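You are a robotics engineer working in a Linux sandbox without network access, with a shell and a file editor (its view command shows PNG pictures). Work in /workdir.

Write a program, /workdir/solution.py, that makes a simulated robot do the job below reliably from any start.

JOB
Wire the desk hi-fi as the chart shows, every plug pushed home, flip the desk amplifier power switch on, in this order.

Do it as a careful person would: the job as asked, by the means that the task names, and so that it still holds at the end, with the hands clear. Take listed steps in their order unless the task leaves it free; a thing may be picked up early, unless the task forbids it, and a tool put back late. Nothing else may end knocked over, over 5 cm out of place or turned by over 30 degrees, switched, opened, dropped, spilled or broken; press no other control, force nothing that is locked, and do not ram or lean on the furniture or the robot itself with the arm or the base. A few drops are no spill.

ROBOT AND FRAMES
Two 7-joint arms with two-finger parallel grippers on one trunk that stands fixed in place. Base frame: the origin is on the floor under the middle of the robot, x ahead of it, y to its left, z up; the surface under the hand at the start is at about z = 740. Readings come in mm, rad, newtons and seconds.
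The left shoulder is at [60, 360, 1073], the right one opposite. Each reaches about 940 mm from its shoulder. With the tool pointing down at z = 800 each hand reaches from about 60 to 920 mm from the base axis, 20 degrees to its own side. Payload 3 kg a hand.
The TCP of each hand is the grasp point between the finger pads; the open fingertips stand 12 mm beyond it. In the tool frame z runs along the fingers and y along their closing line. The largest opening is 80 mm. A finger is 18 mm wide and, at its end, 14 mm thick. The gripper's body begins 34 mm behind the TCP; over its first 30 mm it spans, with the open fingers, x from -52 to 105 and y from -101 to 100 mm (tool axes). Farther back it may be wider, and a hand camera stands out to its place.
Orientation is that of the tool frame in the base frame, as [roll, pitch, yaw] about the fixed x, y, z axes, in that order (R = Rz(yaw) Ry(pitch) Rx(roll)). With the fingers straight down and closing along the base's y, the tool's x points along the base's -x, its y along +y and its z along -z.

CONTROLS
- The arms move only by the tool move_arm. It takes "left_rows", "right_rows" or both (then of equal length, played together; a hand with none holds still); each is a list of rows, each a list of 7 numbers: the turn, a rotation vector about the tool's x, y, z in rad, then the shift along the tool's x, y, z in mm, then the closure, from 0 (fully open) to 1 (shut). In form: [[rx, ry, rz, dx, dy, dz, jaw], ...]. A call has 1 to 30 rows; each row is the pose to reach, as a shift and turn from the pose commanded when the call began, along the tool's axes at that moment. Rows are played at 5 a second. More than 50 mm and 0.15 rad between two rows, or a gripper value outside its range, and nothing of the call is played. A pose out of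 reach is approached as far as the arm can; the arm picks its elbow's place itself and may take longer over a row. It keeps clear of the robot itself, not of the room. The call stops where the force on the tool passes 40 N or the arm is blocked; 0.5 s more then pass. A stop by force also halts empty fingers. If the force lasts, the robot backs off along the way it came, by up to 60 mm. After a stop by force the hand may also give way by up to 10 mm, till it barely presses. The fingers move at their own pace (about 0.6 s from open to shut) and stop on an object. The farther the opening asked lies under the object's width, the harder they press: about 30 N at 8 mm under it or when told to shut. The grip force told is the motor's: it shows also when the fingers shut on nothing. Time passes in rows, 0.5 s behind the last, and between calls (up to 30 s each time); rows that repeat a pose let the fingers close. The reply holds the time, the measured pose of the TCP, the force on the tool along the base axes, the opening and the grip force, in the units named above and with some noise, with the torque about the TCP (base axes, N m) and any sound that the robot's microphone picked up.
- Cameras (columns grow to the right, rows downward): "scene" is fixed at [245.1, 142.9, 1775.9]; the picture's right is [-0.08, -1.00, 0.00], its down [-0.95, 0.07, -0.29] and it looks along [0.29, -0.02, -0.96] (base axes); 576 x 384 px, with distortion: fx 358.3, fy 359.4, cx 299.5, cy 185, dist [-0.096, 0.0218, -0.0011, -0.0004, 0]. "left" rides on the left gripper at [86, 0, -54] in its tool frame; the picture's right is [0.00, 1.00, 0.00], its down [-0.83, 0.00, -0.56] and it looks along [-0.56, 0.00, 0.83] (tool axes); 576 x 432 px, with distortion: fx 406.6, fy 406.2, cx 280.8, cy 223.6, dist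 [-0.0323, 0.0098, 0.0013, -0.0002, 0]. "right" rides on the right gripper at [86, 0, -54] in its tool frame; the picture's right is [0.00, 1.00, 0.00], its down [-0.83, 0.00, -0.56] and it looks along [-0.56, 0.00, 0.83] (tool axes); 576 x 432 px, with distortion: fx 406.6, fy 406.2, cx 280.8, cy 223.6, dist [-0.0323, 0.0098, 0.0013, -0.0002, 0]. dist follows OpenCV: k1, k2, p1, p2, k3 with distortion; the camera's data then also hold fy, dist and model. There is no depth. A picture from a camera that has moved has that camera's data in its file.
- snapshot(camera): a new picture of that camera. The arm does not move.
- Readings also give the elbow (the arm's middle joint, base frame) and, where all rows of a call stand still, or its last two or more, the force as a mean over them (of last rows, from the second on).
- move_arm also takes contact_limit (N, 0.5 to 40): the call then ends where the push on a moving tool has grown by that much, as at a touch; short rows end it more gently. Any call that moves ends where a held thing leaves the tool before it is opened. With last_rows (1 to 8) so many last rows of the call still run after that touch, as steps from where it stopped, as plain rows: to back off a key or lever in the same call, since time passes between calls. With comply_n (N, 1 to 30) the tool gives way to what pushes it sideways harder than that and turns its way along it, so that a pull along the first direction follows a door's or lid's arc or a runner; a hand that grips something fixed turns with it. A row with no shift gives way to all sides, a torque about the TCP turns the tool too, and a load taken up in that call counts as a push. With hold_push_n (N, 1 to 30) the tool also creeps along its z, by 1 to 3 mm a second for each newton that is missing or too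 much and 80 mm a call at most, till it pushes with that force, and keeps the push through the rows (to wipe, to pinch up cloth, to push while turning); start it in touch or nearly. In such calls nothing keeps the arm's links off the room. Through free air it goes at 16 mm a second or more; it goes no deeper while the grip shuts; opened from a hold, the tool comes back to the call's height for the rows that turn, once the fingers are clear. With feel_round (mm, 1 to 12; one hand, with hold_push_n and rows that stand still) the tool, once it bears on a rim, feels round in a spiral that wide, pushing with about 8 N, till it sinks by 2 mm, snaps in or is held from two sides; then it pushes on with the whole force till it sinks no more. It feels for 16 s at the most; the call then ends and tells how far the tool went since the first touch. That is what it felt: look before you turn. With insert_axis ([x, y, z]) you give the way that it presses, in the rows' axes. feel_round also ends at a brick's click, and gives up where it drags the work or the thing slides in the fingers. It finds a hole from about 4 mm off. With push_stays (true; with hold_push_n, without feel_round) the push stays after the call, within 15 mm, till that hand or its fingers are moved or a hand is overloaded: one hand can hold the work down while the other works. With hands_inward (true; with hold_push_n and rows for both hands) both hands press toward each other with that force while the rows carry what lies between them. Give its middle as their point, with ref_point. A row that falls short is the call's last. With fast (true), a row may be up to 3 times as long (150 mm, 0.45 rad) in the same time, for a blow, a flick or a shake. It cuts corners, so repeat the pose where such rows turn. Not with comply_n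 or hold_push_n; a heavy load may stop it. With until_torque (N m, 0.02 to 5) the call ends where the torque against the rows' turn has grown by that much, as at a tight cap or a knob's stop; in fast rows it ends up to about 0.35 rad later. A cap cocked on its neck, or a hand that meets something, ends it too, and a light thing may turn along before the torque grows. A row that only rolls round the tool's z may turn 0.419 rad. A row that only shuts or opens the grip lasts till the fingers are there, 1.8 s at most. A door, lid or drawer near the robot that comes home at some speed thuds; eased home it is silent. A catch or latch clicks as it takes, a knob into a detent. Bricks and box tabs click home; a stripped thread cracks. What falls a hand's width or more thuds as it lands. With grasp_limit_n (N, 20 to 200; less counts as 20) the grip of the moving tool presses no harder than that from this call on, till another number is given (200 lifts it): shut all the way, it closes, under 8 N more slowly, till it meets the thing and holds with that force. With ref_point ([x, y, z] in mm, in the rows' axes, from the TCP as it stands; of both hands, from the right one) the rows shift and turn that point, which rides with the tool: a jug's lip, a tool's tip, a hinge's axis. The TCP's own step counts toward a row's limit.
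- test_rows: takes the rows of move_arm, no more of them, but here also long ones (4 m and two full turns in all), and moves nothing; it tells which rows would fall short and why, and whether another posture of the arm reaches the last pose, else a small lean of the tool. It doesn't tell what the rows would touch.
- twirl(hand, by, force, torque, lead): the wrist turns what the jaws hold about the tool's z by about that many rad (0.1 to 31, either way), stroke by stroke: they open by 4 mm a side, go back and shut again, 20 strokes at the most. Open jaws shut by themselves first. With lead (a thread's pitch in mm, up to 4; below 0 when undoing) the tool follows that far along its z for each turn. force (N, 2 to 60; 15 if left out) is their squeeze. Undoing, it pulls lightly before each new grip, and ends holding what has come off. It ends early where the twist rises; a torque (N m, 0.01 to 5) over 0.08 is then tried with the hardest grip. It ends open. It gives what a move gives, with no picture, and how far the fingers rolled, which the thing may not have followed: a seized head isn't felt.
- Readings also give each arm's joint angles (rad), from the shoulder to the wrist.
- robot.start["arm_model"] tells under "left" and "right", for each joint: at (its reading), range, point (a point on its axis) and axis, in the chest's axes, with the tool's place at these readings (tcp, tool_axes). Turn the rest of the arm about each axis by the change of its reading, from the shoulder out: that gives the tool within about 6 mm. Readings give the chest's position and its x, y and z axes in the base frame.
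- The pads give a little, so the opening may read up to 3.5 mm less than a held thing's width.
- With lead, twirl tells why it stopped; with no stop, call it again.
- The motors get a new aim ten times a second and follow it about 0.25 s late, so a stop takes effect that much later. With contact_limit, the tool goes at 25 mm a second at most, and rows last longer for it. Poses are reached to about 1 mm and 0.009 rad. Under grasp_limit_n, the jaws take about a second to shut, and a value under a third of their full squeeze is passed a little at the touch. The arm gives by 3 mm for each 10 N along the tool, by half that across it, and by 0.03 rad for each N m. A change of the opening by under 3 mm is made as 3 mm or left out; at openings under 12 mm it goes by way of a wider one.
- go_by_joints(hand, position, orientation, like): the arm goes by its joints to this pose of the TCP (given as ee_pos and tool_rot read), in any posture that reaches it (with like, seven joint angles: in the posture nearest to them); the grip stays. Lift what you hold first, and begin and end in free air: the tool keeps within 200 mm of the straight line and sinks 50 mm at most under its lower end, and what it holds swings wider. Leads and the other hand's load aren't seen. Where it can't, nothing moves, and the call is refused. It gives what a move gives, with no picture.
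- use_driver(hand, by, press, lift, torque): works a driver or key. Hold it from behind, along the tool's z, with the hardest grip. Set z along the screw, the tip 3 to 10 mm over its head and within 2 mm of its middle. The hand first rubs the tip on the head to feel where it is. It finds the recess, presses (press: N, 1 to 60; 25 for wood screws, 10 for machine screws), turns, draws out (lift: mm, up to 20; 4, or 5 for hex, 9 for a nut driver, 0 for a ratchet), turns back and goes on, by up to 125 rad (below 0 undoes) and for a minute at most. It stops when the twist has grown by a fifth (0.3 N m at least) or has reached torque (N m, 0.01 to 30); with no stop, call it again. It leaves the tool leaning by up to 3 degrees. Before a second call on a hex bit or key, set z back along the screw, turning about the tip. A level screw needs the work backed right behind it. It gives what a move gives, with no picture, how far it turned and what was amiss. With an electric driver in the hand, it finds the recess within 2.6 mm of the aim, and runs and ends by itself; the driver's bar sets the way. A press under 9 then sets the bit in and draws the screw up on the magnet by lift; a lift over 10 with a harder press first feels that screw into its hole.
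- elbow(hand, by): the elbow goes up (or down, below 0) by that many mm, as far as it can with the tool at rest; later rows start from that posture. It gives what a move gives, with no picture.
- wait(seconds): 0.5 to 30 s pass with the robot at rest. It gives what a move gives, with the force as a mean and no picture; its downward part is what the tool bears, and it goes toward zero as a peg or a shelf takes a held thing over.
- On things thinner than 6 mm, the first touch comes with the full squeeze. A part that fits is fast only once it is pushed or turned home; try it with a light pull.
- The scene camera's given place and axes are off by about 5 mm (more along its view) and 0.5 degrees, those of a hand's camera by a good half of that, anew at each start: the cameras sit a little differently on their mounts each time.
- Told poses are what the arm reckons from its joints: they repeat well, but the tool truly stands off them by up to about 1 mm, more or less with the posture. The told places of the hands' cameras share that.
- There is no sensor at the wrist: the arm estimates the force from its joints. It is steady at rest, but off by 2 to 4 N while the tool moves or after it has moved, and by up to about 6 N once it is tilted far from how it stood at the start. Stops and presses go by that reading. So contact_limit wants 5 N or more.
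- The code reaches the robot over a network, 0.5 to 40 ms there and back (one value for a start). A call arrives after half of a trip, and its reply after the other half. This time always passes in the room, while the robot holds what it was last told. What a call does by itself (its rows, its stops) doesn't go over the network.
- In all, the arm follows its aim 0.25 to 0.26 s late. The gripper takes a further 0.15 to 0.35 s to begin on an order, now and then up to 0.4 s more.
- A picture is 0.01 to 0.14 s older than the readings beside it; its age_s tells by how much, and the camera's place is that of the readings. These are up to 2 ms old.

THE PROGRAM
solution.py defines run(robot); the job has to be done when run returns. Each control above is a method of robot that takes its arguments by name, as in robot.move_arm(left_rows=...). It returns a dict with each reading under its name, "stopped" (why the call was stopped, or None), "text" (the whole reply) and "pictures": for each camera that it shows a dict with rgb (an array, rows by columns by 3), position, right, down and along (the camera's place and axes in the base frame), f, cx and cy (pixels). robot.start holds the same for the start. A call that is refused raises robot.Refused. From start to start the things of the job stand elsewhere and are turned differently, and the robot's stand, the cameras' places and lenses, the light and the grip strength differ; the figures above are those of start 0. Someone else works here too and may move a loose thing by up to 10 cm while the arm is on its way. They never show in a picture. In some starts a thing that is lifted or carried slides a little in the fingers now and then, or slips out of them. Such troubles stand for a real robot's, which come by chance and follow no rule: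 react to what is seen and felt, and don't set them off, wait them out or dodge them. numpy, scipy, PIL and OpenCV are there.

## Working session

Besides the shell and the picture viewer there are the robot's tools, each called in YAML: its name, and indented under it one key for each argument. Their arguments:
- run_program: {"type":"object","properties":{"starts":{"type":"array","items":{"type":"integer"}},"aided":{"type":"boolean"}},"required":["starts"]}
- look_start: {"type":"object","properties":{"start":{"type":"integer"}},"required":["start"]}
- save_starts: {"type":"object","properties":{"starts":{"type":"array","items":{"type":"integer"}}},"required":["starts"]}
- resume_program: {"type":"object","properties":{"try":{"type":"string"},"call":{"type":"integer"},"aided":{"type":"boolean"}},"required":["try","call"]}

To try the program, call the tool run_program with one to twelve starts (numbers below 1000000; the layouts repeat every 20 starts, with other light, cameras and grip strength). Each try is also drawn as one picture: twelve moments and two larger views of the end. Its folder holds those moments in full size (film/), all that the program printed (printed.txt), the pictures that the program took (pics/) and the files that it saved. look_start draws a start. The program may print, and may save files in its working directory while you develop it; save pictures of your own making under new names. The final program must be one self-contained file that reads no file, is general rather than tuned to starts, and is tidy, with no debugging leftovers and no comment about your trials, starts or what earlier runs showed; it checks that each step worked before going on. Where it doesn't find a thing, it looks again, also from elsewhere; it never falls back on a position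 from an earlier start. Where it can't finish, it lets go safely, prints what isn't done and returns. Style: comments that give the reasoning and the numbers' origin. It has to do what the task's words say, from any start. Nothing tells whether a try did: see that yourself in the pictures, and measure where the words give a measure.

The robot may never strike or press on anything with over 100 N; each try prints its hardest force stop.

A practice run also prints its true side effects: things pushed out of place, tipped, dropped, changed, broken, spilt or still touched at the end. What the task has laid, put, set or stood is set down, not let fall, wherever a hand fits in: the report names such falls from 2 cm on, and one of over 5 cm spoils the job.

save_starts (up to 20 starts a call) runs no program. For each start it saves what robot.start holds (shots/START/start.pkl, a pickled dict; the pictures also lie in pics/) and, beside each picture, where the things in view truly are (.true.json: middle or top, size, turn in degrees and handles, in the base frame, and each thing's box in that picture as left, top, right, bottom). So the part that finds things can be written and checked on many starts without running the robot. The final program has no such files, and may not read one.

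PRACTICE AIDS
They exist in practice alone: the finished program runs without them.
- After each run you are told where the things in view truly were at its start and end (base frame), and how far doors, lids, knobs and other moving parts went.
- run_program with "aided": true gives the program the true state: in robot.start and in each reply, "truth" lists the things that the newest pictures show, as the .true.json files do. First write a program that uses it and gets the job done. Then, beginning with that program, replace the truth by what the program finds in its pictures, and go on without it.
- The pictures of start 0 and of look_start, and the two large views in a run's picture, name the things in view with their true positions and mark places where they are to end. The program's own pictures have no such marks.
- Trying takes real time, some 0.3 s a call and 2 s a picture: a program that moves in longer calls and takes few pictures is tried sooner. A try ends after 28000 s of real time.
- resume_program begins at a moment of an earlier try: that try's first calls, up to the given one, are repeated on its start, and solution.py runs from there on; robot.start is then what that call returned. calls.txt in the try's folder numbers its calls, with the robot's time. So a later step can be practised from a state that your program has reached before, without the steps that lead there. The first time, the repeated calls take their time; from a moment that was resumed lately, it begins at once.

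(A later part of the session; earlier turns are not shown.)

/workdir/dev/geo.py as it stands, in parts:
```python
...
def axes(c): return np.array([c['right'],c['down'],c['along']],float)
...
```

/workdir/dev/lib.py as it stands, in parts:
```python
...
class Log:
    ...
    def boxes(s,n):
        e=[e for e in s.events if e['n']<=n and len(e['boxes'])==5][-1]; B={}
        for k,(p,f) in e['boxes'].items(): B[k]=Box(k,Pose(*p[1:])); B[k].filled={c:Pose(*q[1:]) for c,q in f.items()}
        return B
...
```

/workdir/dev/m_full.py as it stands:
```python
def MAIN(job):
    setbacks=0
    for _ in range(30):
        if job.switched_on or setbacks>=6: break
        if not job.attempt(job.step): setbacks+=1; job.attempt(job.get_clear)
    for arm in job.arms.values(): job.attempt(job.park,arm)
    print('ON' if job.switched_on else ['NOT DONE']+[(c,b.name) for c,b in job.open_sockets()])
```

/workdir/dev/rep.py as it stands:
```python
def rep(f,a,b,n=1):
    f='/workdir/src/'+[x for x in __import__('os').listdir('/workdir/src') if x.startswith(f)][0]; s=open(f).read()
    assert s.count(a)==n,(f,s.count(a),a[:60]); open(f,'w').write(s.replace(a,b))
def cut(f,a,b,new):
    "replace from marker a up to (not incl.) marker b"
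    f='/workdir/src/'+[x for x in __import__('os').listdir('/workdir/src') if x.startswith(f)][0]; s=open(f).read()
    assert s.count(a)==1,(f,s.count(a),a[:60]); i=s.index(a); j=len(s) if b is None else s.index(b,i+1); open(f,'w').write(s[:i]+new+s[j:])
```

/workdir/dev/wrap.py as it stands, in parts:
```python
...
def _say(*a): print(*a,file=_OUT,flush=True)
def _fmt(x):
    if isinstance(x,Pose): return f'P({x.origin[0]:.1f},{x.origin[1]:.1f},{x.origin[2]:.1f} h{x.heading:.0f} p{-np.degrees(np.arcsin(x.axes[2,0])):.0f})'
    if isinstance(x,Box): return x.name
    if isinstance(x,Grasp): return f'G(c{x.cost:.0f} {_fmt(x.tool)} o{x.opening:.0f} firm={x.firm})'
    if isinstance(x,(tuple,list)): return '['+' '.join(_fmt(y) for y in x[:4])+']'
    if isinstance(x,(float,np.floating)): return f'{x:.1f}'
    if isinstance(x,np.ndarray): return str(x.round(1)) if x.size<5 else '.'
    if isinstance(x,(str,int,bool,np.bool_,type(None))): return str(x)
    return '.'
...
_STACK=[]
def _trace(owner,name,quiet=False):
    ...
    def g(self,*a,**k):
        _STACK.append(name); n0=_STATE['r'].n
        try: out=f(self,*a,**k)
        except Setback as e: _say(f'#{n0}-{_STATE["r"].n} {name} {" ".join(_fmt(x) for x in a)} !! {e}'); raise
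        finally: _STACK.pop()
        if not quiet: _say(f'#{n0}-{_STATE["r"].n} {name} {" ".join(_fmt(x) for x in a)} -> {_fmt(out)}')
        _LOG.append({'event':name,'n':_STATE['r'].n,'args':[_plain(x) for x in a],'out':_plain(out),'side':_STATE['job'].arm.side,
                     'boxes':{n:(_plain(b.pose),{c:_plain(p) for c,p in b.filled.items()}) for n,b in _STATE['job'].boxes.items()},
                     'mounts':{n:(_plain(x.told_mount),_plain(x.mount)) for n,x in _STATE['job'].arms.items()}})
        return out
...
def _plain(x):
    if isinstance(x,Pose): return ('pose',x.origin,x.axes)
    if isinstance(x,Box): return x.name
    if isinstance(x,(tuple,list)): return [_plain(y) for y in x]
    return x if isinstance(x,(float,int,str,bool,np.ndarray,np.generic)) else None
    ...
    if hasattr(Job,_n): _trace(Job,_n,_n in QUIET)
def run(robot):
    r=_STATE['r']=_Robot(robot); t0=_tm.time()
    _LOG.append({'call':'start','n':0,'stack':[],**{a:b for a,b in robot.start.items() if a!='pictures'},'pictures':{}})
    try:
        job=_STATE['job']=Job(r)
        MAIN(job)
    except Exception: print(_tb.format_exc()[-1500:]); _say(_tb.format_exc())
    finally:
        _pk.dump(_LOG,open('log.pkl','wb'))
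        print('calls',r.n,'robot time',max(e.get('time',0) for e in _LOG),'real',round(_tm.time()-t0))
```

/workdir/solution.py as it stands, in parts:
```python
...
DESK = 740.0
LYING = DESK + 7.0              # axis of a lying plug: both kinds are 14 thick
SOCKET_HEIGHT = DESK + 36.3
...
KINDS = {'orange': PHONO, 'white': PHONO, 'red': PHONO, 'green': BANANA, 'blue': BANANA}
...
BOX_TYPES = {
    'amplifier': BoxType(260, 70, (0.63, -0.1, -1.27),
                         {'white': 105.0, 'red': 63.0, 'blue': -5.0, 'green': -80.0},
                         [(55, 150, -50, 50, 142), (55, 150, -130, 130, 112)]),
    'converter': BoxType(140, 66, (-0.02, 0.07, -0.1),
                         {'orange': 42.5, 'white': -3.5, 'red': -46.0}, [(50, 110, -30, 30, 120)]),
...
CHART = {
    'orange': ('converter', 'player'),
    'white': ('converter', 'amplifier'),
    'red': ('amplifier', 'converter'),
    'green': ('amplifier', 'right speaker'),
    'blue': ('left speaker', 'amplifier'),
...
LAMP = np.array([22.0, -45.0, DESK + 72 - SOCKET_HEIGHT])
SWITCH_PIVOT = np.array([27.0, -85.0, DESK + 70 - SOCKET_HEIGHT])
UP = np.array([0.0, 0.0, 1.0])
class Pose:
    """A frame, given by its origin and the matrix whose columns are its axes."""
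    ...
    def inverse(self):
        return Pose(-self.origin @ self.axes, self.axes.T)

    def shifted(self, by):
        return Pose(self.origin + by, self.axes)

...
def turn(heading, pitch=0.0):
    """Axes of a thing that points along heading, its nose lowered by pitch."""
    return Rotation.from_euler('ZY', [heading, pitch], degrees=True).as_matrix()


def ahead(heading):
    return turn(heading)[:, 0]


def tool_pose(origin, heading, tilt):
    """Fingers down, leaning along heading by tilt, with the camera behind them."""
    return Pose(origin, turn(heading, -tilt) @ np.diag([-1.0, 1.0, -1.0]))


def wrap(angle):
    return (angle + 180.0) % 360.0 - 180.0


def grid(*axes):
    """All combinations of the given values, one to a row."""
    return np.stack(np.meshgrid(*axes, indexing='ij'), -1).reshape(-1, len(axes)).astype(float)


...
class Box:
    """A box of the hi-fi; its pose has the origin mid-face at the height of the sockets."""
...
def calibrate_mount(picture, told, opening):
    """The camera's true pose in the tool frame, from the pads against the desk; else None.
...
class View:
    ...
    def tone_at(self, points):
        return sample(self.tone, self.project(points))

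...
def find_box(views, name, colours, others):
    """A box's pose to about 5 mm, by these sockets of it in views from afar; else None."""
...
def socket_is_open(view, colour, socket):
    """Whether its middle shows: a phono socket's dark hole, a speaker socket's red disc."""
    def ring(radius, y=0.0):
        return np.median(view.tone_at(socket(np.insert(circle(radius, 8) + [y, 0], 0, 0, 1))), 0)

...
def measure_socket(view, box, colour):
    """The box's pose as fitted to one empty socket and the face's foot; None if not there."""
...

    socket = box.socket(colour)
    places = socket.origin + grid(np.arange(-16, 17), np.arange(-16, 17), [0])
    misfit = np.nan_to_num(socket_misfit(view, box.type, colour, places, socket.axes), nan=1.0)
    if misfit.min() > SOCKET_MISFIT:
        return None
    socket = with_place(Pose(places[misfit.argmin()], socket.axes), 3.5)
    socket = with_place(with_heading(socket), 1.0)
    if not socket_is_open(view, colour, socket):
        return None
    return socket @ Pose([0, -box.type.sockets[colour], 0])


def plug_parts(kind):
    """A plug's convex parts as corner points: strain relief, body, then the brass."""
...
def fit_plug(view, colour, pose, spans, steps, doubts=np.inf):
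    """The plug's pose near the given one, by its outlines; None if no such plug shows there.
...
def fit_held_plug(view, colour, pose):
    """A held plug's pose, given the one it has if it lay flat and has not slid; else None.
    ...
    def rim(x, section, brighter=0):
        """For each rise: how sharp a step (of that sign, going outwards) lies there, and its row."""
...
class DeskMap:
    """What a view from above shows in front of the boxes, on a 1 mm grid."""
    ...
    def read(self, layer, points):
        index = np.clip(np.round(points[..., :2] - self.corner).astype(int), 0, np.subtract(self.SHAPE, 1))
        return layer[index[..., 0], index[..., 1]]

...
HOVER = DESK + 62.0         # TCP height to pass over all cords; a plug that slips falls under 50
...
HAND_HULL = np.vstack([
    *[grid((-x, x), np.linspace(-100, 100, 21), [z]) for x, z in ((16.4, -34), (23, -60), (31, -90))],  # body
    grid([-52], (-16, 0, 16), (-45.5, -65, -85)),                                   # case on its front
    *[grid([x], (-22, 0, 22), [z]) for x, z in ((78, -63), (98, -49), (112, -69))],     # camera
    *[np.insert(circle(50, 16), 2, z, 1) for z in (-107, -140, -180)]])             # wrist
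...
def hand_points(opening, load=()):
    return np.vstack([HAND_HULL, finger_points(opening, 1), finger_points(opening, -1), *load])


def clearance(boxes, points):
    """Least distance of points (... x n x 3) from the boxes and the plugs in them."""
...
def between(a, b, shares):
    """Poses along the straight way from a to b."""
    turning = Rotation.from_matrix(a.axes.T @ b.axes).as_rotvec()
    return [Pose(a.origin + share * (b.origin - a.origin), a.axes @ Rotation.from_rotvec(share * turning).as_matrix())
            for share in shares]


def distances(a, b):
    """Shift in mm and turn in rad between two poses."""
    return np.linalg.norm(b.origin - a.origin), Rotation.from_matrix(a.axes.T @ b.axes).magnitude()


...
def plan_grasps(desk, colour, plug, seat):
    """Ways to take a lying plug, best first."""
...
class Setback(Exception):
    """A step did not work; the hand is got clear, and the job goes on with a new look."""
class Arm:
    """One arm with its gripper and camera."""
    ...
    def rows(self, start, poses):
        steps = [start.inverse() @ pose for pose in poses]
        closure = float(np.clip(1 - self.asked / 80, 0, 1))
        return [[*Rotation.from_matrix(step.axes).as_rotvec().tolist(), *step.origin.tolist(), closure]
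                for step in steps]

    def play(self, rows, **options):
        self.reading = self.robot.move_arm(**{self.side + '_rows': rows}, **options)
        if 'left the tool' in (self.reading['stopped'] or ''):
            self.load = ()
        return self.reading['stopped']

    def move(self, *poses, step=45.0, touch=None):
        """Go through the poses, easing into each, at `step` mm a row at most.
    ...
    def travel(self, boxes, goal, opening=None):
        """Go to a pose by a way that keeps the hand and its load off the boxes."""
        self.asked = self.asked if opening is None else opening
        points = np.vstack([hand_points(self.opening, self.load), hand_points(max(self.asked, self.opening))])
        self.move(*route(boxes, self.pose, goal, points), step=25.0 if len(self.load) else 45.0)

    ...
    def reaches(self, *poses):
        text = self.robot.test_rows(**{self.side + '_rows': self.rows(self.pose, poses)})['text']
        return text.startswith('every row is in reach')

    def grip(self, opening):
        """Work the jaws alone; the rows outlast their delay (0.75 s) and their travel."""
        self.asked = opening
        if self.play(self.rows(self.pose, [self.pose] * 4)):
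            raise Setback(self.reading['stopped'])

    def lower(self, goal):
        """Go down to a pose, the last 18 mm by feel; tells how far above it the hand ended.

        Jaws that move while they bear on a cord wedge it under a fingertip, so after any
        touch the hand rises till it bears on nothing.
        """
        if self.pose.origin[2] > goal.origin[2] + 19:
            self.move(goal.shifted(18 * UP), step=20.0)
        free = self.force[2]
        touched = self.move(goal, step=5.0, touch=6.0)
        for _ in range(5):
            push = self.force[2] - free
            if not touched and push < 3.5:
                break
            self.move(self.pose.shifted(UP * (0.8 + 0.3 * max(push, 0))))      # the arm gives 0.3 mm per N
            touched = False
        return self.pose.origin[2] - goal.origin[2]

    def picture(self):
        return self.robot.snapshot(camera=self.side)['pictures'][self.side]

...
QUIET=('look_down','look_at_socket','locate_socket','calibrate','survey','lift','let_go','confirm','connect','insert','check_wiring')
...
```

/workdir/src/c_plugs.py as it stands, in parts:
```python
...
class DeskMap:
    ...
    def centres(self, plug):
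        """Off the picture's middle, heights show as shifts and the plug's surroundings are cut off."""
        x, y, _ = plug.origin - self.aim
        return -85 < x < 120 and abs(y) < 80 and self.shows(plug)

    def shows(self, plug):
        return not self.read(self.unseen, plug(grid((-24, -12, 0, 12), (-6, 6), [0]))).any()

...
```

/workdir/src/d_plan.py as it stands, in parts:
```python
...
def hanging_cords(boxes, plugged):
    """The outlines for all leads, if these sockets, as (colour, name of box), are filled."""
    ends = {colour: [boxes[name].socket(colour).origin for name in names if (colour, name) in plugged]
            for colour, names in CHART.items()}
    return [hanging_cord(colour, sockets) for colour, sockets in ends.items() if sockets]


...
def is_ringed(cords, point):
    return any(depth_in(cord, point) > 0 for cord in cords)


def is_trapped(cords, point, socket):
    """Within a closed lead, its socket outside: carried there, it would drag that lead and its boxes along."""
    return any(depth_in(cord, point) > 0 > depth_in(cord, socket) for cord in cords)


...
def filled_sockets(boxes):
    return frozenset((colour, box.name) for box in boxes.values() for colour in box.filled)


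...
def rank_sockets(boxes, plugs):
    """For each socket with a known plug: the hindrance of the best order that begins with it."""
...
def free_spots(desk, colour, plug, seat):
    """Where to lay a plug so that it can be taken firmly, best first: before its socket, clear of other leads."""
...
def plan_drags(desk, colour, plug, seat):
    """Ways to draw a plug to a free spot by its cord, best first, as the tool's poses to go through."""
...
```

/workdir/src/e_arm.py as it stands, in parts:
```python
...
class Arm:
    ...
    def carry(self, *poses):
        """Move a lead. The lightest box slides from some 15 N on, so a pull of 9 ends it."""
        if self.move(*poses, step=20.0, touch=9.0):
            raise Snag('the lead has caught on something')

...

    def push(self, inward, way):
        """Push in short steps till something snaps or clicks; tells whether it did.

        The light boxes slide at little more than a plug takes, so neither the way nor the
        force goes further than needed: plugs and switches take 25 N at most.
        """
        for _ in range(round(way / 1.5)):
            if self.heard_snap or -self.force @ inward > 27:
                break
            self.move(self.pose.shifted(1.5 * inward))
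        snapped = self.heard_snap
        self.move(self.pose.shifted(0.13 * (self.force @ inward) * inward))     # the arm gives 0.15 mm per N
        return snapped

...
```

```bash
cd /workdir && cat > src/f_job.py <<'E'
# ---------------------------------------------------------------------------------------
# The job
# ---------------------------------------------------------------------------------------

class Job:
    """A socket is named by (colour, name of its box)."""

    def __init__(self, robot):
        self.robot = robot
        self.arms = {side: Arm(robot, side) for side in ('left', 'right')}
        self.arm = self.arms['right']
        self.boxes = {}
        self.loose = {colour: [] for colour in CHART}       # where plugs were last seen lying
        self.troubles = Counter()       # setbacks so far, by socket
        self.entangled = set()          # sockets whose plug is to be drawn free by its cord first
        self.failed_grasps = []
        self.missed_plug = Pose([0, 0, 0])
        self.picked_at = None
        self.switched_on = False

    # -- hands ---------------------------------------------------------------------------

    def park(self, arm):
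        """High up before its own shoulder, out of the other hand's way."""
        rest = tool_pose([400, 390 * arm.sign, 1080], 0, 0)
        if distances(arm.pose, rest)[0] > 20:
            arm.travel(self.boxes, rest, 80)
            self.attempt(arm.unwind)

    def use(self, arm):
        self.arm = arm
        self.park(self.other_arm)
        return arm

    @property
    def other_arm(self):
        return self.arms['left' if self.arm.side == 'right' else 'right']

    def arm_for(self, place):
        """Both hands reach to 50 past the middle; more of the sockets lie on the left."""
        return self.arms['left' if place[1] > 20 else 'right']

    def get_clear(self):
        """After a setback: lay what is held back where it was, and rise off the desk by feel."""
        arm = self.arm
        if len(arm.load):
            self.attempt(self.set_down, self.picked_at)
        if arm.asked == 0 and arm.opening > 0.4:
            arm.release()
        for back in (15, 50, 0):
            rise = HOVER + 20 - arm.pose.origin[2]
            if rise < 5 or not arm.move(arm.pose.shifted([-back, 0, rise]), step=10.0, touch=9.0):
                return

    # -- looking -------------------------------------------------------------------------

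    def face_x(self, place):
        """x of the foremost box face within the hand's half width of a place."""
        gaps = {box: abs(box.pose.origin[1] - place[1]) - box.type.width / 2 for box in self.boxes.values()}
        return min(box.pose.origin[0] for box, gap in gaps.items() if gap <= max(100, min(gaps.values())))

    def survey(self, names):
        """Find boxes from high up, where each camera sees 700 mm of the row; else from other places."""
        missing = list(names)
        for x, left_y, right_y in ((410, 300, -200), (470, 450, -330), (350, 200, -90)):
            views = []
            for side, y in (('right', right_y), ('left', left_y)):
                self.arms[side].travel(self.boxes, tool_pose([x, y, 1080], 0, 5), 80)
                views.append(self.arms[side].view())
            for name in list(missing):
                box = self.boxes.get(name) or Box(name, None)
                empty = [colour for colour in box.type.sockets if colour not in box.filled]
                pose = find_box(views, name, empty, [other for other in self.boxes.values() if other is not box])
                if pose:
                    box.pose, self.boxes[name] = pose, box
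                    missing.remove(name)
            if not missing:
                return
        raise Setback('not found: ' + ', '.join(missing))

    def calibrate(self, arm):
        """Look at the pads against the desk; elsewhere if leads behind them spoil their outline."""
        for y in (300, 360, 420, 240):
            y *= arm.sign
            arm.travel(self.boxes, tool_pose([self.face_x([0, y]) - 150, y, 900], 0, -30), 80)
            mount = calibrate_mount(arm.picture(), arm.told_mount, arm.opening)
            if mount:
                arm.mount = mount
                return
        print(f'The {arm.side} camera is used as told: its pads did not show clearly.')

    def look_down(self, place):
        """Map the desk from 320 above a place, and note the plugs. The hand stays 40 over the speakers."""
        arm = self.arm if place[1] * self.arm.sign > -70 else self.use(self.other_arm)
        poses = [tool_pose([x, place[1], DESK + 230], 0, -28)
                 for x in np.clip(place[0] + 35, 380, self.face_x(place) - 60) - np.arange(0, 200, 30)]
        pose = next(filter(arm.reaches, poses), None)
        if not pose:
            return None
        arm.travel(self.boxes, pose, 80)
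        desk = DeskMap(arm.view(), self.boxes, place)
        for colour in CHART:
            seen = desk.plugs(colour) if self.open_sockets(colour) else []
            places = [place, *(plug.origin for plug in seen)]
            kept = [plug for plug in self.loose[colour]
                    if not desk.shows(plug) and np.linalg.norm((places - plug.origin)[:, :2], axis=1).min() > 30]
            self.loose[colour] = seen + kept
        return desk

    def look_for_plugs(self, offsets):
        """Look before the sockets, from left to right, for as long as a plug of their colour is missing."""
        places = []
        for offset, (colour, name) in itertools.product(offsets, self.open_sockets()):
            place = self.boxes[name].socket(colour).origin + [*offset, 0]
            if (len(self.loose[colour]) < len(self.open_sockets(colour))
                    and all(np.linalg.norm(place - other) > 100 for other in places)):
                places.append(place)
                self.look_down(place)

    def known_plugs(self):
        """The lying plug for each open socket, shared out so that no cord will cross itself."""
        known = {}
        for colour in CHART:
            sockets = self.open_sockets(colour)
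            plugs = self.loose[colour][:len(sockets)]
            if len(plugs) == 2:
                left = plugs[0].axes[:, 1] + plugs[1].axes[:, 1] + [0, 0.5, 0]
                plugs.sort(key=lambda plug: -plug.origin @ left)
            elif plugs:
                sockets.sort(key=lambda socket: distances(self.boxes[socket[1]].socket(colour), plugs[0])[0])
            known.update(zip(sockets, plugs))
        return known

    def look_at_socket(self, socket, aside=0.0):
        """From so near that what is left of the camera's error counts for little."""
        self.arm.travel(self.boxes, tool_pose(socket([-62, aside, 60]), socket.heading, 8),
                        None if len(self.arm.load) else 80)
        return self.arm.view()

    def locate_socket(self, colour, box, from_afar=True):
        """Measure the socket anew, with the hand that will fill it; tells whether it showed."""
        for aside in (0, 25, -25):
            socket = measure_socket(self.look_at_socket(box.socket(colour), aside), box, colour)
            if socket:
                box.pose = socket @ Pose([0, -box.type.sockets[colour], 0])
                return True
        if from_afar:
            arm = self.arm
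            self.survey([box.name])
            self.use(arm)
        return from_afar and self.locate_socket(colour, box, False)

    def sticks_out(self, colour, box):
        """How far a plug stands out from its seat; None if the socket is empty, NaN if neither shows."""
        seat, out = box.filled[colour], np.nan
        expected = seat @ Pose([KINDS[colour].seat, 0, 0])
        for aside in (0, 25, -25):
            view = self.look_at_socket(expected, aside)
            socket = measure_socket(view, box, colour)
            if socket and distances(socket, expected)[0] < 4:
                return None
            plug = fit_plug(view, colour, seat @ Pose([-3, 0, 0]), (9, 5, 0, 3, 0), (0.5, 0.5, 1, 3, 1))
            if plug:
                return -seat.inverse()(plug.origin)[0]
            out = None if socket else out
        return out

    # -- moving plugs --------------------------------------------------------------------

    def choose_grasp(self, desk, colour, plug, box):
        """The best grasp that a hand reaches and that has not failed before; else None."""
        def cost(grasp):
            return grasp.cost + sum(15 for tool in self.failed_grasps
                                    if distances(tool, grasp.tool)[0] < 5 and distances(tool, grasp.tool)[1] < 0.1)

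        # Reach depends on the heading, so only the best grasp of each is asked about.
        grasps = sorted(plan_grasps(desk, colour, plug, box.seat(colour)), key=cost, reverse=True)
        grasps = sorted({(round(grasp.tool.heading), grasp.firm): grasp for grasp in grasps}.values(), key=cost)
        at_socket = tool_pose(box.socket(colour)([-20, 0, 8]), box.pose.heading, KINDS[colour].tilt)
        for firm, arm, grasp in itertools.product((True, False), (self.arm, self.other_arm), grasps):
            poses = [grasp.tool.shifted(45 * UP), grasp.tool] + [at_socket] * firm
            if (grasp.firm or not firm) and self.use(arm).reaches(*poses):
                return grasp._replace(firm=firm)
        return None

    def take(self, colour, plug, grasp):
        """Grasp a lying plug; gives its pose in the tool frame, and whether the fingers got right down."""
        arm, kind, tool = self.arm, KINDS[colour], grasp.tool
        arm.travel(self.boxes, tool.shifted(UP * (HOVER - tool.origin[2])), max(grasp.opening, 40))
        # The plug may have been moved meanwhile. From here its side shows better than from
        # above, but a raised plug looks further ahead than it is.
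        seen = fit_plug(arm.view(), colour, plug, (8, 4, 0, 6, 0), (1, 0.7, 1, 3, 1), doubts=(2, 3, 1, 5, 1))
        # If it is missed twice in one place, it has stayed there and only a cord hides it.
        if not seen and distances(plug, self.missed_plug)[0] > 4:
            self.missed_plug = plug
            raise Setback(f'the {colour} plug does not show where it was')
        x, y, _ = plug.inverse()((seen or plug).origin)
        shift = plug.axes @ [np.clip(x, -2, 1), y, 0]
        placed, tool = plug.shifted(shift), tool.shifted(shift)
        arm.grip(grasp.opening)
        self.failed_grasps.append(tool)
        short = arm.lower(tool)
        if tool([0, 0, 12.2])[2] + short > DESK + 12:
            raise Setback(f'the fingers met something above the {colour} plug')
        arm.grip(0)
        # The pads give, so a plug reads up to 3.5 under its width.
        if not kind.width - 4 < arm.opening < kind.width + 1:
            arm.grip(grasp.opening)
            raise Setback(f'the fingers did not close squarely on the {colour} plug')
        self.failed_grasps.pop()
        self.loose[colour].remove(plug)
        along = (placed.origin - arm.pose.origin) @ ahead(arm.pose.heading)
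        x, y, _ = arm.pose.origin + along * ahead(arm.pose.heading)
        held = arm.pose.inverse() @ Pose([x, y, LYING], turn(arm.pose.heading))
        arm.load, self.picked_at = [held(part) for part in plug_parts(kind)], arm.pose
        return held, short < 2

    def lift(self, height, covered):
        """Up to a height, first backing out from under a cord, a box's edge or a plug in it."""
        arm = self.arm
        points = hand_points(arm.opening, arm.load)
        for back in (30, 50) if covered else (0, 15, 30, 50):
            out = arm.pose.shifted(-back * ahead(arm.pose.heading) + UP * min(back, 5))
            rise = between(out, out.shifted(UP * (height - out.origin[2])), np.linspace(0, 1, 8))
            if clearance(self.boxes, np.array([pose(points) for pose in rise])).min() > 4:
                break
        arm.carry(*[out] * (back > 0), rise[-1])

    def set_down(self, tool):
        """Lay the held plug on the desk and let go of it."""
        arm = self.arm
        if arm.pose.origin[2] > tool.origin[2] + 15:
            arm.travel(self.boxes, tool.shifted(30 * UP))
        arm.lower(tool.shifted(UP))
        arm.release()
        arm.move(arm.pose.shifted(UP * (HOVER - arm.pose.origin[2])), step=15.0)

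    def drag(self, desk, colour, plug, box):
        """Draw a plug to a free spot by its cord, under any that lie over it; False if there is no way."""
        drags = plan_drags(desk, colour, plug, box.seat(colour))
        for arm, (pinch, *way) in itertools.product((self.arm, self.other_arm), drags):
            if self.use(arm).reaches(pinch.shifted(45 * UP), pinch, *way):
                break
        else:
            return False
        arm.travel(self.boxes, pinch.shifted(UP * (HOVER - pinch.origin[2])), PINCH_OPENING)
        if arm.lower(pinch) > 3:
            raise Setback(f'the fingers met something above the {colour} cord')
        arm.grip(0)
        if arm.opening < 0.4:
            raise Setback(f'the fingers missed the {colour} cord')
        self.loose[colour].clear()
        arm.carry(*way)
        self.set_down(way[-1].shifted(-4 * UP))
        return True

    # -- plugging in ---------------------------------------------------------------------

    def measure_hold(self, colour, box, held, aside):
        """The plug's pose in the fingers, seen before its socket against the desk; None if hidden.

        The plug points down here, its tip still some 10 over the cords that hang from sockets.
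        """
        arm, socket = self.arm, box.socket(colour)
        x = min(socket.origin[0], self.face_x(socket.origin) + 10) - 100
        arm.travel(self.boxes, tool_pose([x, socket.origin[1] + aside, HOVER + 12], socket.heading, -12))
        view = arm.view()
        plug = fit_held_plug(view, colour, view.tool @ held)
        return plug and view.tool.inverse() @ plug

    def feel_in(self, kind, home, inward):
        """Bring the held plug's pin into its hole and push; tells whether it snapped home."""
        arm, pin = self.arm, kind.reach - kind.seat
        # The face's distance is the least sure of all measures, to about 5.
        arm.travel(self.boxes, home.shifted(-(pin + 22) * inward))
        arm.carry(home.shifted(-(pin + 8) * inward))
        free = arm.force
        arm.move(home.shifted(4 * inward), step=1.5, touch=6.0)
        # A socket grips only the last 0.4 of a pin, so an earlier touch is one on its rim.
        on_rim = (home.origin - arm.pose.origin) @ inward > 0.7 * pin
        way = 0.4 * pin + 4       # arm and pads give by 4
        if not on_rim and arm.push(inward, way, free):
            return True
        stopped = arm.play(arm.rows(arm.pose, [arm.pose] * 10), hold_push_n=10, feel_round=4,
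                           insert_axis=(inward @ arm.pose.axes).tolist())
        return arm.heard_snap or bool(stopped or on_rim) and arm.push(inward, way + 3, free)

    def insert(self, colour, box, gripped, ringed):
        """Put the held plug into its socket and let go of it; tells whether it snapped home.

        Within the ring of another lead it goes straight there, so as not to lift that ring.
        """
        arm, kind = self.arm, KINDS[colour]
        for go, (aside, rise) in enumerate(((0, 0), (15, -2), (-15, 2))):
            if go:      # a failed push may have shifted the box
                self.locate_socket(colour, box, False)
            held = self.measure_hold(colour, box, gripped, aside) if go or not ringed else None
            if arm.opening < kind.width - 4:
                arm.load = ()
                raise Setback(f'the {colour} plug slipped out of the fingers')
            if not held and go:     # at first it may only be a cord lying across that hides it
                raise Setback(f'the {colour} plug has turned in the fingers')
            held, seat = held or gripped, box.seat(colour)
            arm.load = [held(part) for part in plug_parts(kind)]
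            home, inward = seat @ held.inverse(), seat.axes[:, 0]
            if clearance(self.boxes, home(hand_points(arm.opening))) < 0 or home(HAND_HULL)[:, 2].min() < DESK + 15:
                raise Setback(f'the {colour} plug sits too askew in the fingers')
            snapped = self.feel_in(kind, home.shifted(rise * UP), inward)
            # A plug that withstands a light pull is in its socket, if not yet home.
            if snapped or arm.move(arm.pose.shifted(-25 * inward), step=2.5, touch=7.0):
                self.let_go(colour, box, seat)
                return snapped
        raise Setback(f'the {colour} plug did not find its socket')

    def let_go(self, colour, box, seat):
        arm = self.arm
        box.filled[colour] = seat
        arm.release()
        arm.move(arm.pose.shifted(-4 * seat.axes[:, 0] + 30 * UP), step=15.0)

    def press_home(self, colour, box, out):
        """Push on the back of a plug's body, the fingers shut on its strain relief; tells whether it was there."""
        arm, kind, seat = self.arm, KINDS[colour], box.filled[colour]
        # The fingers' leading corners are 13 ahead of the TCP and 7 to 8 under it; a loose plug droops.
        tool = tool_pose(seat([kind.rear - out - 13 - 3, 0, 5.5]), seat.heading, kind.tilt)
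        arm.travel(self.boxes, tool.shifted(30 * UP), 24)
        if arm.lower(tool) > 4:
            raise Setback(f'the fingers met something above the {colour} plug')
        arm.grip(0)
        found = arm.opening > 2
        if found:
            arm.push(seat.axes[:, 0], max(out, 0) + 8, arm.force)
        self.let_go(colour, box, seat)
        return found

    def confirm(self, colour, box, snapped=True):
        """See that a plug is home; press it if there is a doubt, strike it off if it has gone."""
        for presses in range(3):
            out = self.sticks_out(colour, box)
            # The look is good for 4; a hidden plug is trusted once it has been pressed.
            if out is not None and (out < 4.5 and (snapped or presses) or presses and np.isnan(out)):
                return
            if out is None or not self.press_home(colour, box, np.nan_to_num(out, nan=2.0)) and np.isnan(out):
                del box.filled[colour]
                raise Setback(f'the {colour} plug is not in the {box.name}')
        raise Setback(f'the {colour} plug does not go home in the {box.name}')

    def connect(self, desk, colour, plug, box, grasp):
        """Take a plug to its socket, or to a free spot if it does not sit firmly enough for that."""
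        if grasp.firm and not self.locate_socket(colour, box):
            raise Setback(f'the {colour} socket of the {box.name} does not show')
        held, deep = self.take(colour, plug, grasp)
        if grasp.firm and deep:
            ringed = is_ringed(hanging_cords(self.boxes, filled_sockets(self.boxes)), plug.origin)
            self.lift(SOCKET_HEIGHT + 8 if ringed else HOVER, grasp.covered)
            self.confirm(colour, box, self.insert(colour, box, held, ringed))
        else:
            self.lift(HOVER, grasp.covered)
            spots = [spot @ held.inverse() for spot in free_spots(desk, colour, plug, box.seat(colour))[:10]]
            self.set_down(next(filter(self.arm.reaches, spots), self.picked_at))

    # -- the steps in their order --------------------------------------------------------

    def open_sockets(self, colour=None):
        """The empty sockets from left to right, of one colour or of all."""
        sockets = [(own, box.name) for box in self.boxes.values() for own in box.type.sockets
                   if own not in box.filled and colour in (own, None)]
        return sorted(sockets, key=lambda socket: -self.boxes[socket[1]].socket(socket[0]).origin[1])

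    def recover_plugs(self):
        """No plug lies where plugs should: search more widely, and last in the sockets themselves."""
        self.look_for_plugs([(-130, 0), (-260, 0), (-130, -160), (-130, 160), (-280, -190), (-280, 190)])
        if not self.known_plugs():
            colour, name = min(self.open_sockets(), key=self.troubles.get)
            self.troubles[colour, name] += 1
            box = self.boxes[name]
            self.use(self.arm_for(box.socket(colour).origin))
            box.filled[colour] = box.seat(colour)
            self.confirm(colour, box, False)

    def wire_next(self):
        """Fill the socket that least hinders the rest; if no plug lies free, move one to where it will."""
        self.look_for_plugs([(-150, -80)])
        desk, put_off = None, Counter()
        for _ in range(20):
            plugs = self.known_plugs()
            if not plugs:
                return self.recover_plugs()
            costs = rank_sockets(self.boxes, plugs)
            socket = min(costs, key=lambda key: costs[key] + 0.4 * self.troubles[key] + 1.5 * put_off[key])
            colour, box, plug = socket[0], self.boxes[socket[1]], plugs[socket]
            seat = box.seat(colour).origin
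            if not (desk and desk.centres(plug)):
                self.use(self.arm_for(seat))
                desk = self.look_down(plug.origin)
                continue
            self.use(self.arm_for(seat))
            grasp = self.choose_grasp(desk, colour, plug, box)
            stuck = (not grasp or socket in self.entangled
                     or is_trapped(hanging_cords(self.boxes, filled_sockets(self.boxes)), plug.origin, seat))
            put_off[socket] += 1
            if (stuck or not grasp.firm) and put_off[socket] == 1:
                continue
            try:
                self.entangled.discard(socket)
                if stuck and self.drag(desk, colour, plug, box):
                    return
                if grasp:
                    return self.connect(desk, colour, plug, box, grasp)
            except Setback as trouble:
                self.troubles[socket] += 1
                if not stuck and (isinstance(trouble, Snag) or self.troubles[socket] % 3 == 0):
                    self.entangled.add(socket)
                raise
        raise Setback('no plug can be got at')

    def check_wiring(self):
        """Look at every plug once more: a later cord may have pulled at it."""
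        for box in sorted(self.boxes.values(), key=lambda box: -box.pose.origin[1]):
            for colour in sorted(box.filled, key=lambda colour: -box.type.sockets[colour]):
                self.use(self.arm_for(box.socket(colour).origin))
                self.confirm(colour, box)

    def lamp_is_lit(self):
        """Lit, the pilot lamp's 95 mm2 outshine the desk; unlit, all round it is darker by 0.5."""
        amplifier = self.boxes['amplifier'].pose
        view = self.look_at_socket(amplifier @ Pose(SWITCH_PIVOT - [20, 0, 0]))
        around = amplifier(LAMP + grid(np.arange(-10, 11), np.arange(-10, 11), [0]))
        return (view.tone_at(around)[:, 2] > 0.1).sum() > 30

    def flip_switch(self):
        """Push the lever away with the back of a shut finger, till it clicks.

        The hand is turned a quarter, so that its width does not meet the right speaker.
        """
        amplifier = self.boxes['amplifier'].pose
        pivot, inward = amplifier(SWITCH_PIVOT), amplifier.axes[:, 0]
        arm = self.use(self.arm_for(pivot))
        if not self.lamp_is_lit():
            # The fingertips pass 8 over the pivot and meet the lever with the TCP 20 before it.
            start = tool_pose(pivot - 27 * inward + 20.5 * UP, amplifier.heading - 90, 0)
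            arm.travel(self.boxes, start.shifted(-40 * inward + 15 * UP), 0)
            arm.move(start, step=15.0)
            arm.push(inward, 20, arm.force)
            arm.move(start.shifted(-20 * inward + 15 * UP), step=15.0)
            if not self.lamp_is_lit():
                raise Setback('the pilot lamp has not come on')
        self.switched_on = True

    def step(self):
        if len(self.boxes) < len(BOX_TYPES):
            self.survey([name for name in BOX_TYPES if name not in self.boxes])
            for arm in self.arms.values():
                self.calibrate(arm)
        elif self.open_sockets():
            self.wire_next()
        else:
            self.check_wiring()
            self.flip_switch()

    def attempt(self, action, *arguments):
        try:
            action(*arguments)
            return True
        except (Setback, self.robot.Refused) as trouble:
            print('Setback:', trouble)
            return False

    def run(self):
        setbacks = 0
        for _ in range(60):     # twelve steps would do; the rest is for moving plugs and new tries
            if self.switched_on or setbacks >= 20:
                break
            if not self.attempt(self.step):
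                setbacks += 1
                self.attempt(self.get_clear)
        for arm in self.arms.values():
            self.attempt(self.park, arm)
        for colour, name in self.open_sockets():
            print(f'Not done: the {colour} plug is not in the {name}.')
        print('Wired and switched on.' if self.switched_on else 'Not done: the amplifier is not switched on.')


def run(robot):
    Job(robot).run()
E
cat > /tmp/e.py <<'E'
exec(open('/workdir/dev/rep.py').read())
cut('e',"    def push(self, inward, way):","    def picture(self):",'''    def push(self, inward, way, free):
        """Push in short steps till something snaps or clicks; tells whether it did.

        The light boxes slide at little more than a plug takes, so the push is no longer
        than `way` once it bears, and no harder than 28: plugs and switches take 25 at most.
        """
        for _ in range(18):
            push = (free - self.force) @ inward
            if self.heard_snap or push > 28 or way <= 0:
                break
            step = min(1.5, 0.15 * (32 - push))     # the arm gives 0.15 mm per N
            self.move(self.pose.shifted(step * inward))
            way -= step * (push > 4)
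        snapped = self.heard_snap
        self.move(self.pose.shifted(-0.13 * ((free - self.force) @ inward) * inward))
        return snapped

''')
rep('e',"    def lower(self, goal):",'''    def release(self):
        self.load = ()
        self.grip(max(self.opening + 13, PINCH_OPENING))

    def lower(self, goal):''')
rep('b',"""    \"\"\"The box's pose as fitted to one empty socket and the face's foot; None if not there.\"\"\"""","""    \"\"\"An empty socket's pose, as fitted to its rings and the face's foot; None if not there.\"\"\"""")
rep('b',"""    if not socket_is_open(view, colour, socket):
        return None
    return socket @ Pose([0, -box.type.sockets[colour], 0])
""","""    return socket if socket_is_open(view, colour, socket) else None
""")
rep('f',"min(self.open_sockets(), key=self.troubles.get)","min(self.open_sockets(), key=lambda socket: self.troubles[socket])")
E
python3 /tmp/e.py
cat > dev/build.py <<'E'
import sys,glob
src=''.join(open(f).read() for f in sorted(glob.glob('/workdir/src/[a-z]_*.py')))
if len(sys.argv)>1 and sys.argv[1]=='final': out=src
else:
    main=open(sys.argv[1]).read() if len(sys.argv)>1 else 'def MAIN(job): job.run()\n'
    out=src+"\n\nQUIET=('look_down','look_at_socket','locate_socket','calibrate','survey','lift','let_go','confirm','connect','insert','check_wiring','wire_next','look_for_plugs')\nTRACED=QUIET+('choose_grasp','take','set_down','measure_hold','feel_in','sticks_out','flip_switch','press_home','lamp_is_lit','get_clear','drag','recover_plugs')\n"+main+open('/workdir/dev/wrap.py').read()
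compile(out,'solution.py','exec'); open('/workdir/solution.py','w').write(out); print(len(src.split('\n')),'lines')
E
python3 - <<'E'
s=open('/workdir/dev/wrap.py').read()
s=s.replace("firm={x.firm})","{\"F\" if x.firm else \"loose\"}{\" cov\" if x.covered else \"\"})")
s=s.replace("def run(robot):","""_push0=Arm.push
def _push(self,inward,way,free):
    n0=_STATE['r'].n; _STACK.append('push')
    try: out=_push0(self,inward,way,free)
    finally: _STACK.pop()
    F=[round(float((free-np.array(e[self.side+'_ft_force']))@inward)) for e in _LOG if 'call' in e and e['n']>=n0 and self.side+'_ft_force' in e]
    _say(f'   push {F} {out}'); return out
Arm.push=_push
def run(robot):""")
s=s.replace("'mounts':","'loose':{c:[_plain(p) for p in l] for c,l in _STATE['job'].loose.items()},'mounts':")
open('/workdir/dev/wrap.py','w').write(s)
s=open('/workdir/dev/m_full.py').read().replace("[(c,b.name) for c,b in job.open_sockets()]","job.open_sockets()")
open('/workdir/dev/m_full.py','w').write(s)
E
cat > /tmp/t.sh <<'E'
#!/bin/bash
# compact trace
cd /workdir
sed -e 's/; the commanded pose.*$//' -e 's/stopped in row [0-9]* (\(.\)[a-z]* hand)/\1/' -e 's/,747.0//g' -e 's/ p-\?0)/)/g' -e 's/\.[0-9]\([,) ]\)/\1/g' -e 's/the force on the tool changed by as much as was asked/touch/' -e 's/, / /g' runs/$1/trace.txt | grep -v -e " connect " -e " wire_next " -e " insert " -e get_clear -e "None \['heard: snap" -e "feel_in'\] .: touch" | sed -E -e 's/^(#[0-9-]+ take) .* (->|!!)/\1 \2/' -e 's/^(#[0-9-]+ (measure_hold|feel_in)) .* (->|!!)/\1 \3/' -e 's/ choose_grasp \./ CG/' -e 's/sticks_out [a-z ]*->/out/' -e 's/measure_hold/mh/' -e 's/^ +//' -e 's/^#([0-9]+)-[0-9]+/#\1/'| cut -c1-130 | awk '{if ($0 ~ / CG /) printf "\n"; printf "%s | ", $0}'; echo
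E
python3 dev/build.py dev/m_full.py; python3 -m pyflakes solution.py 2>&1 | head
```

```text
1573 lines
python3.13: No module named pyflakes
```

run_program:
  starts: [0,4]
  aided: true

```text
start 0: the program ran to its end; ended at 665 s after 408 calls; force stops 0; side effects: none; picture: runs/012_start0/film.png
truly, at the start (base frame, mm): orange digital lead middle [509.0, 333.0, 743.0]; orange phono plug middle [568.0, 409.0, 747.0], turned -69.0 degrees; orange phono plug middle [603.0, 315.0, 747.0], turned -69.0 degrees; white signal lead middle [495.0, 145.0, 743.0]; white phono plug middle [535.0, 230.0, 747.0], turned -53.0 degrees; white phono plug middle [589.0, 158.0, 747.0], turned -53.0 degrees; red signal lead middle [493.0, -67.0, 743.0]; red phono plug middle [536.0, 17.0, 747.0], turned -55.0 degrees; red phono plug middle [587.0, -57.0, 747.0], turned -55.0 degrees; blue speaker lead middle [328.0, 194.0, 684.0]; blue banana plug middle [436.0, -99.0, 747.0], turned -98.0 degrees; green speaker lead middle [435.0, -172.0, 743.0]; green banana plug middle [544.0, -120.0, 747.0], turned -100.0 degrees; green banana plug middle [523.0, -239.0, 747.0], turned -100.0 degrees; desk amplifier power switch middle [673.0, -125.0, 820.0], turned to -0.0 degrees (shut 0.0, open 36.0); desk converter middle [724.0, 180.0, 799.0], turned -90.0 degrees
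truly, at the end (base frame, mm): orange digital lead middle [552.0, 268.0, 767.0]; orange phono plug middle [634.0, 311.0, 777.0], turned -90.0 degrees; orange phono plug middle [634.0, 225.0, 776.0], turned -91.0 degrees; white signal lead middle [553.0, 122.0, 761.0]; white phono plug middle [632.0, 179.0, 775.0], turned -91.0 degrees; white phono plug middle [632.0, 65.0, 775.0], turned -91.0 degrees; red signal lead middle [552.0, 82.0, 763.0]; red phono plug middle [631.0, 137.0, 775.0], turned -91.0 degrees; red phono plug middle [633.0, 23.0, 775.0], turned -90.0 degrees; blue speaker lead middle [469.0, 228.0, 750.0]; blue banana plug middle [637.0, 494.0, 776.0], turned -88.0 degrees; blue banana plug middle [638.0, -45.0, 776.0], turned -91.0 degrees; green speaker lead middle [539.0, -199.0, 763.0]; green banana plug middle [638.0, -120.0, 776.0], turned -91.0 degrees; green banana plug middle [632.0, -267.0, 776.0], turned -90.0 degrees; desk amplifier power switch middle [679.0, -125.0, 820.0], turned to 36.0 degrees (shut 0.0, open 36.0)
truly, parts that move: desk amplifier power switch turns from 0 (shut) to 36 (open) degrees: -0 at the start, -0 to 36 on the way, 36 at the end
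ON
calls 408 robot time 665.0 real 966

start 4: the program ran to its end; ended at 749 s after 466 calls; force stops 0; side effects: none; picture: runs/012_start4/film.png
truly, at the start (base frame, mm): orange digital lead middle [409.0, 218.0, 743.0]; orange phono plug middle [480.0, 282.0, 747.0], turned -79.0 degrees; orange phono plug middle [499.0, 184.0, 747.0], turned -79.0 degrees; white signal lead middle [387.0, 70.0, 743.0]; white phono plug middle [449.0, 140.0, 747.0], turned -70.0 degrees; white phono plug middle [480.0, 56.0, 747.0], turned -70.0 degrees; red signal lead middle [398.0, -136.0, 743.0]; red phono plug middle [447.0, -56.0, 747.0], turned -60.0 degrees; red phono plug middle [492.0, -134.0, 747.0], turned -60.0 degrees; blue speaker lead middle [343.0, 65.0, 743.0]; blue banana plug middle [478.0, 353.0, 747.0], turned -88.0 degrees; blue banana plug middle [501.0, -211.0, 747.0], turned -88.0 degrees; green speaker lead middle [395.0, -324.0, 743.0]; green banana plug middle [500.0, -276.0, 747.0], turned -97.0 degrees; green banana plug middle [486.0, -395.0, 747.0], turned -97.0 degrees; desk amplifier power switch middle [623.0, -225.0, 820.0], turned to -0.0 degrees (shut 0.0, open 36.0)
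truly, at the end (base frame, mm): orange digital lead middle [502.0, 167.0, 767.0]; orange phono plug middle [583.0, 211.0, 777.0], turned -90.0 degrees; orange phono plug middle [584.0, 124.0, 775.0], turned -89.0 degrees; white signal lead middle [504.0, 20.0, 762.0]; white phono plug middle [584.0, 78.0, 775.0], turned -90.0 degrees; white phono plug middle [583.0, -35.0, 775.0], turned -91.0 degrees; red signal lead middle [503.0, -20.0, 765.0]; red phono plug middle [584.0, 36.0, 776.0], turned -89.0 degrees; red phono plug middle [582.0, -77.0, 775.0], turned -90.0 degrees; blue speaker lead middle [419.0, 119.0, 750.0]; blue banana plug middle [579.0, 399.0, 776.0], turned -91.0 degrees; blue banana plug middle [588.0, -145.0, 776.0], turned -91.0 degrees; green speaker lead middle [479.0, -277.0, 762.0]; green banana plug middle [587.0, -220.0, 776.0], turned -91.0 degrees; green banana plug middle [565.0, -347.0, 776.0], turned -91.0 degrees; desk amplifier power switch middle [629.0, -225.0, 820.0], turned to 36.0 degrees (shut 0.0, open 36.0)
truly, parts that move: desk amplifier power switch turns from 0 (shut) to 36 (open) degrees: -0 at the start, -0 to 36 on the way, 36 at the end
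Setback: the left hand fell short of its aim
Setback: the left hand fell short of its aim
Setback: the blue plug sits too askew in the fingers
ON
calls 466 robot time 749.3 real 1083
```

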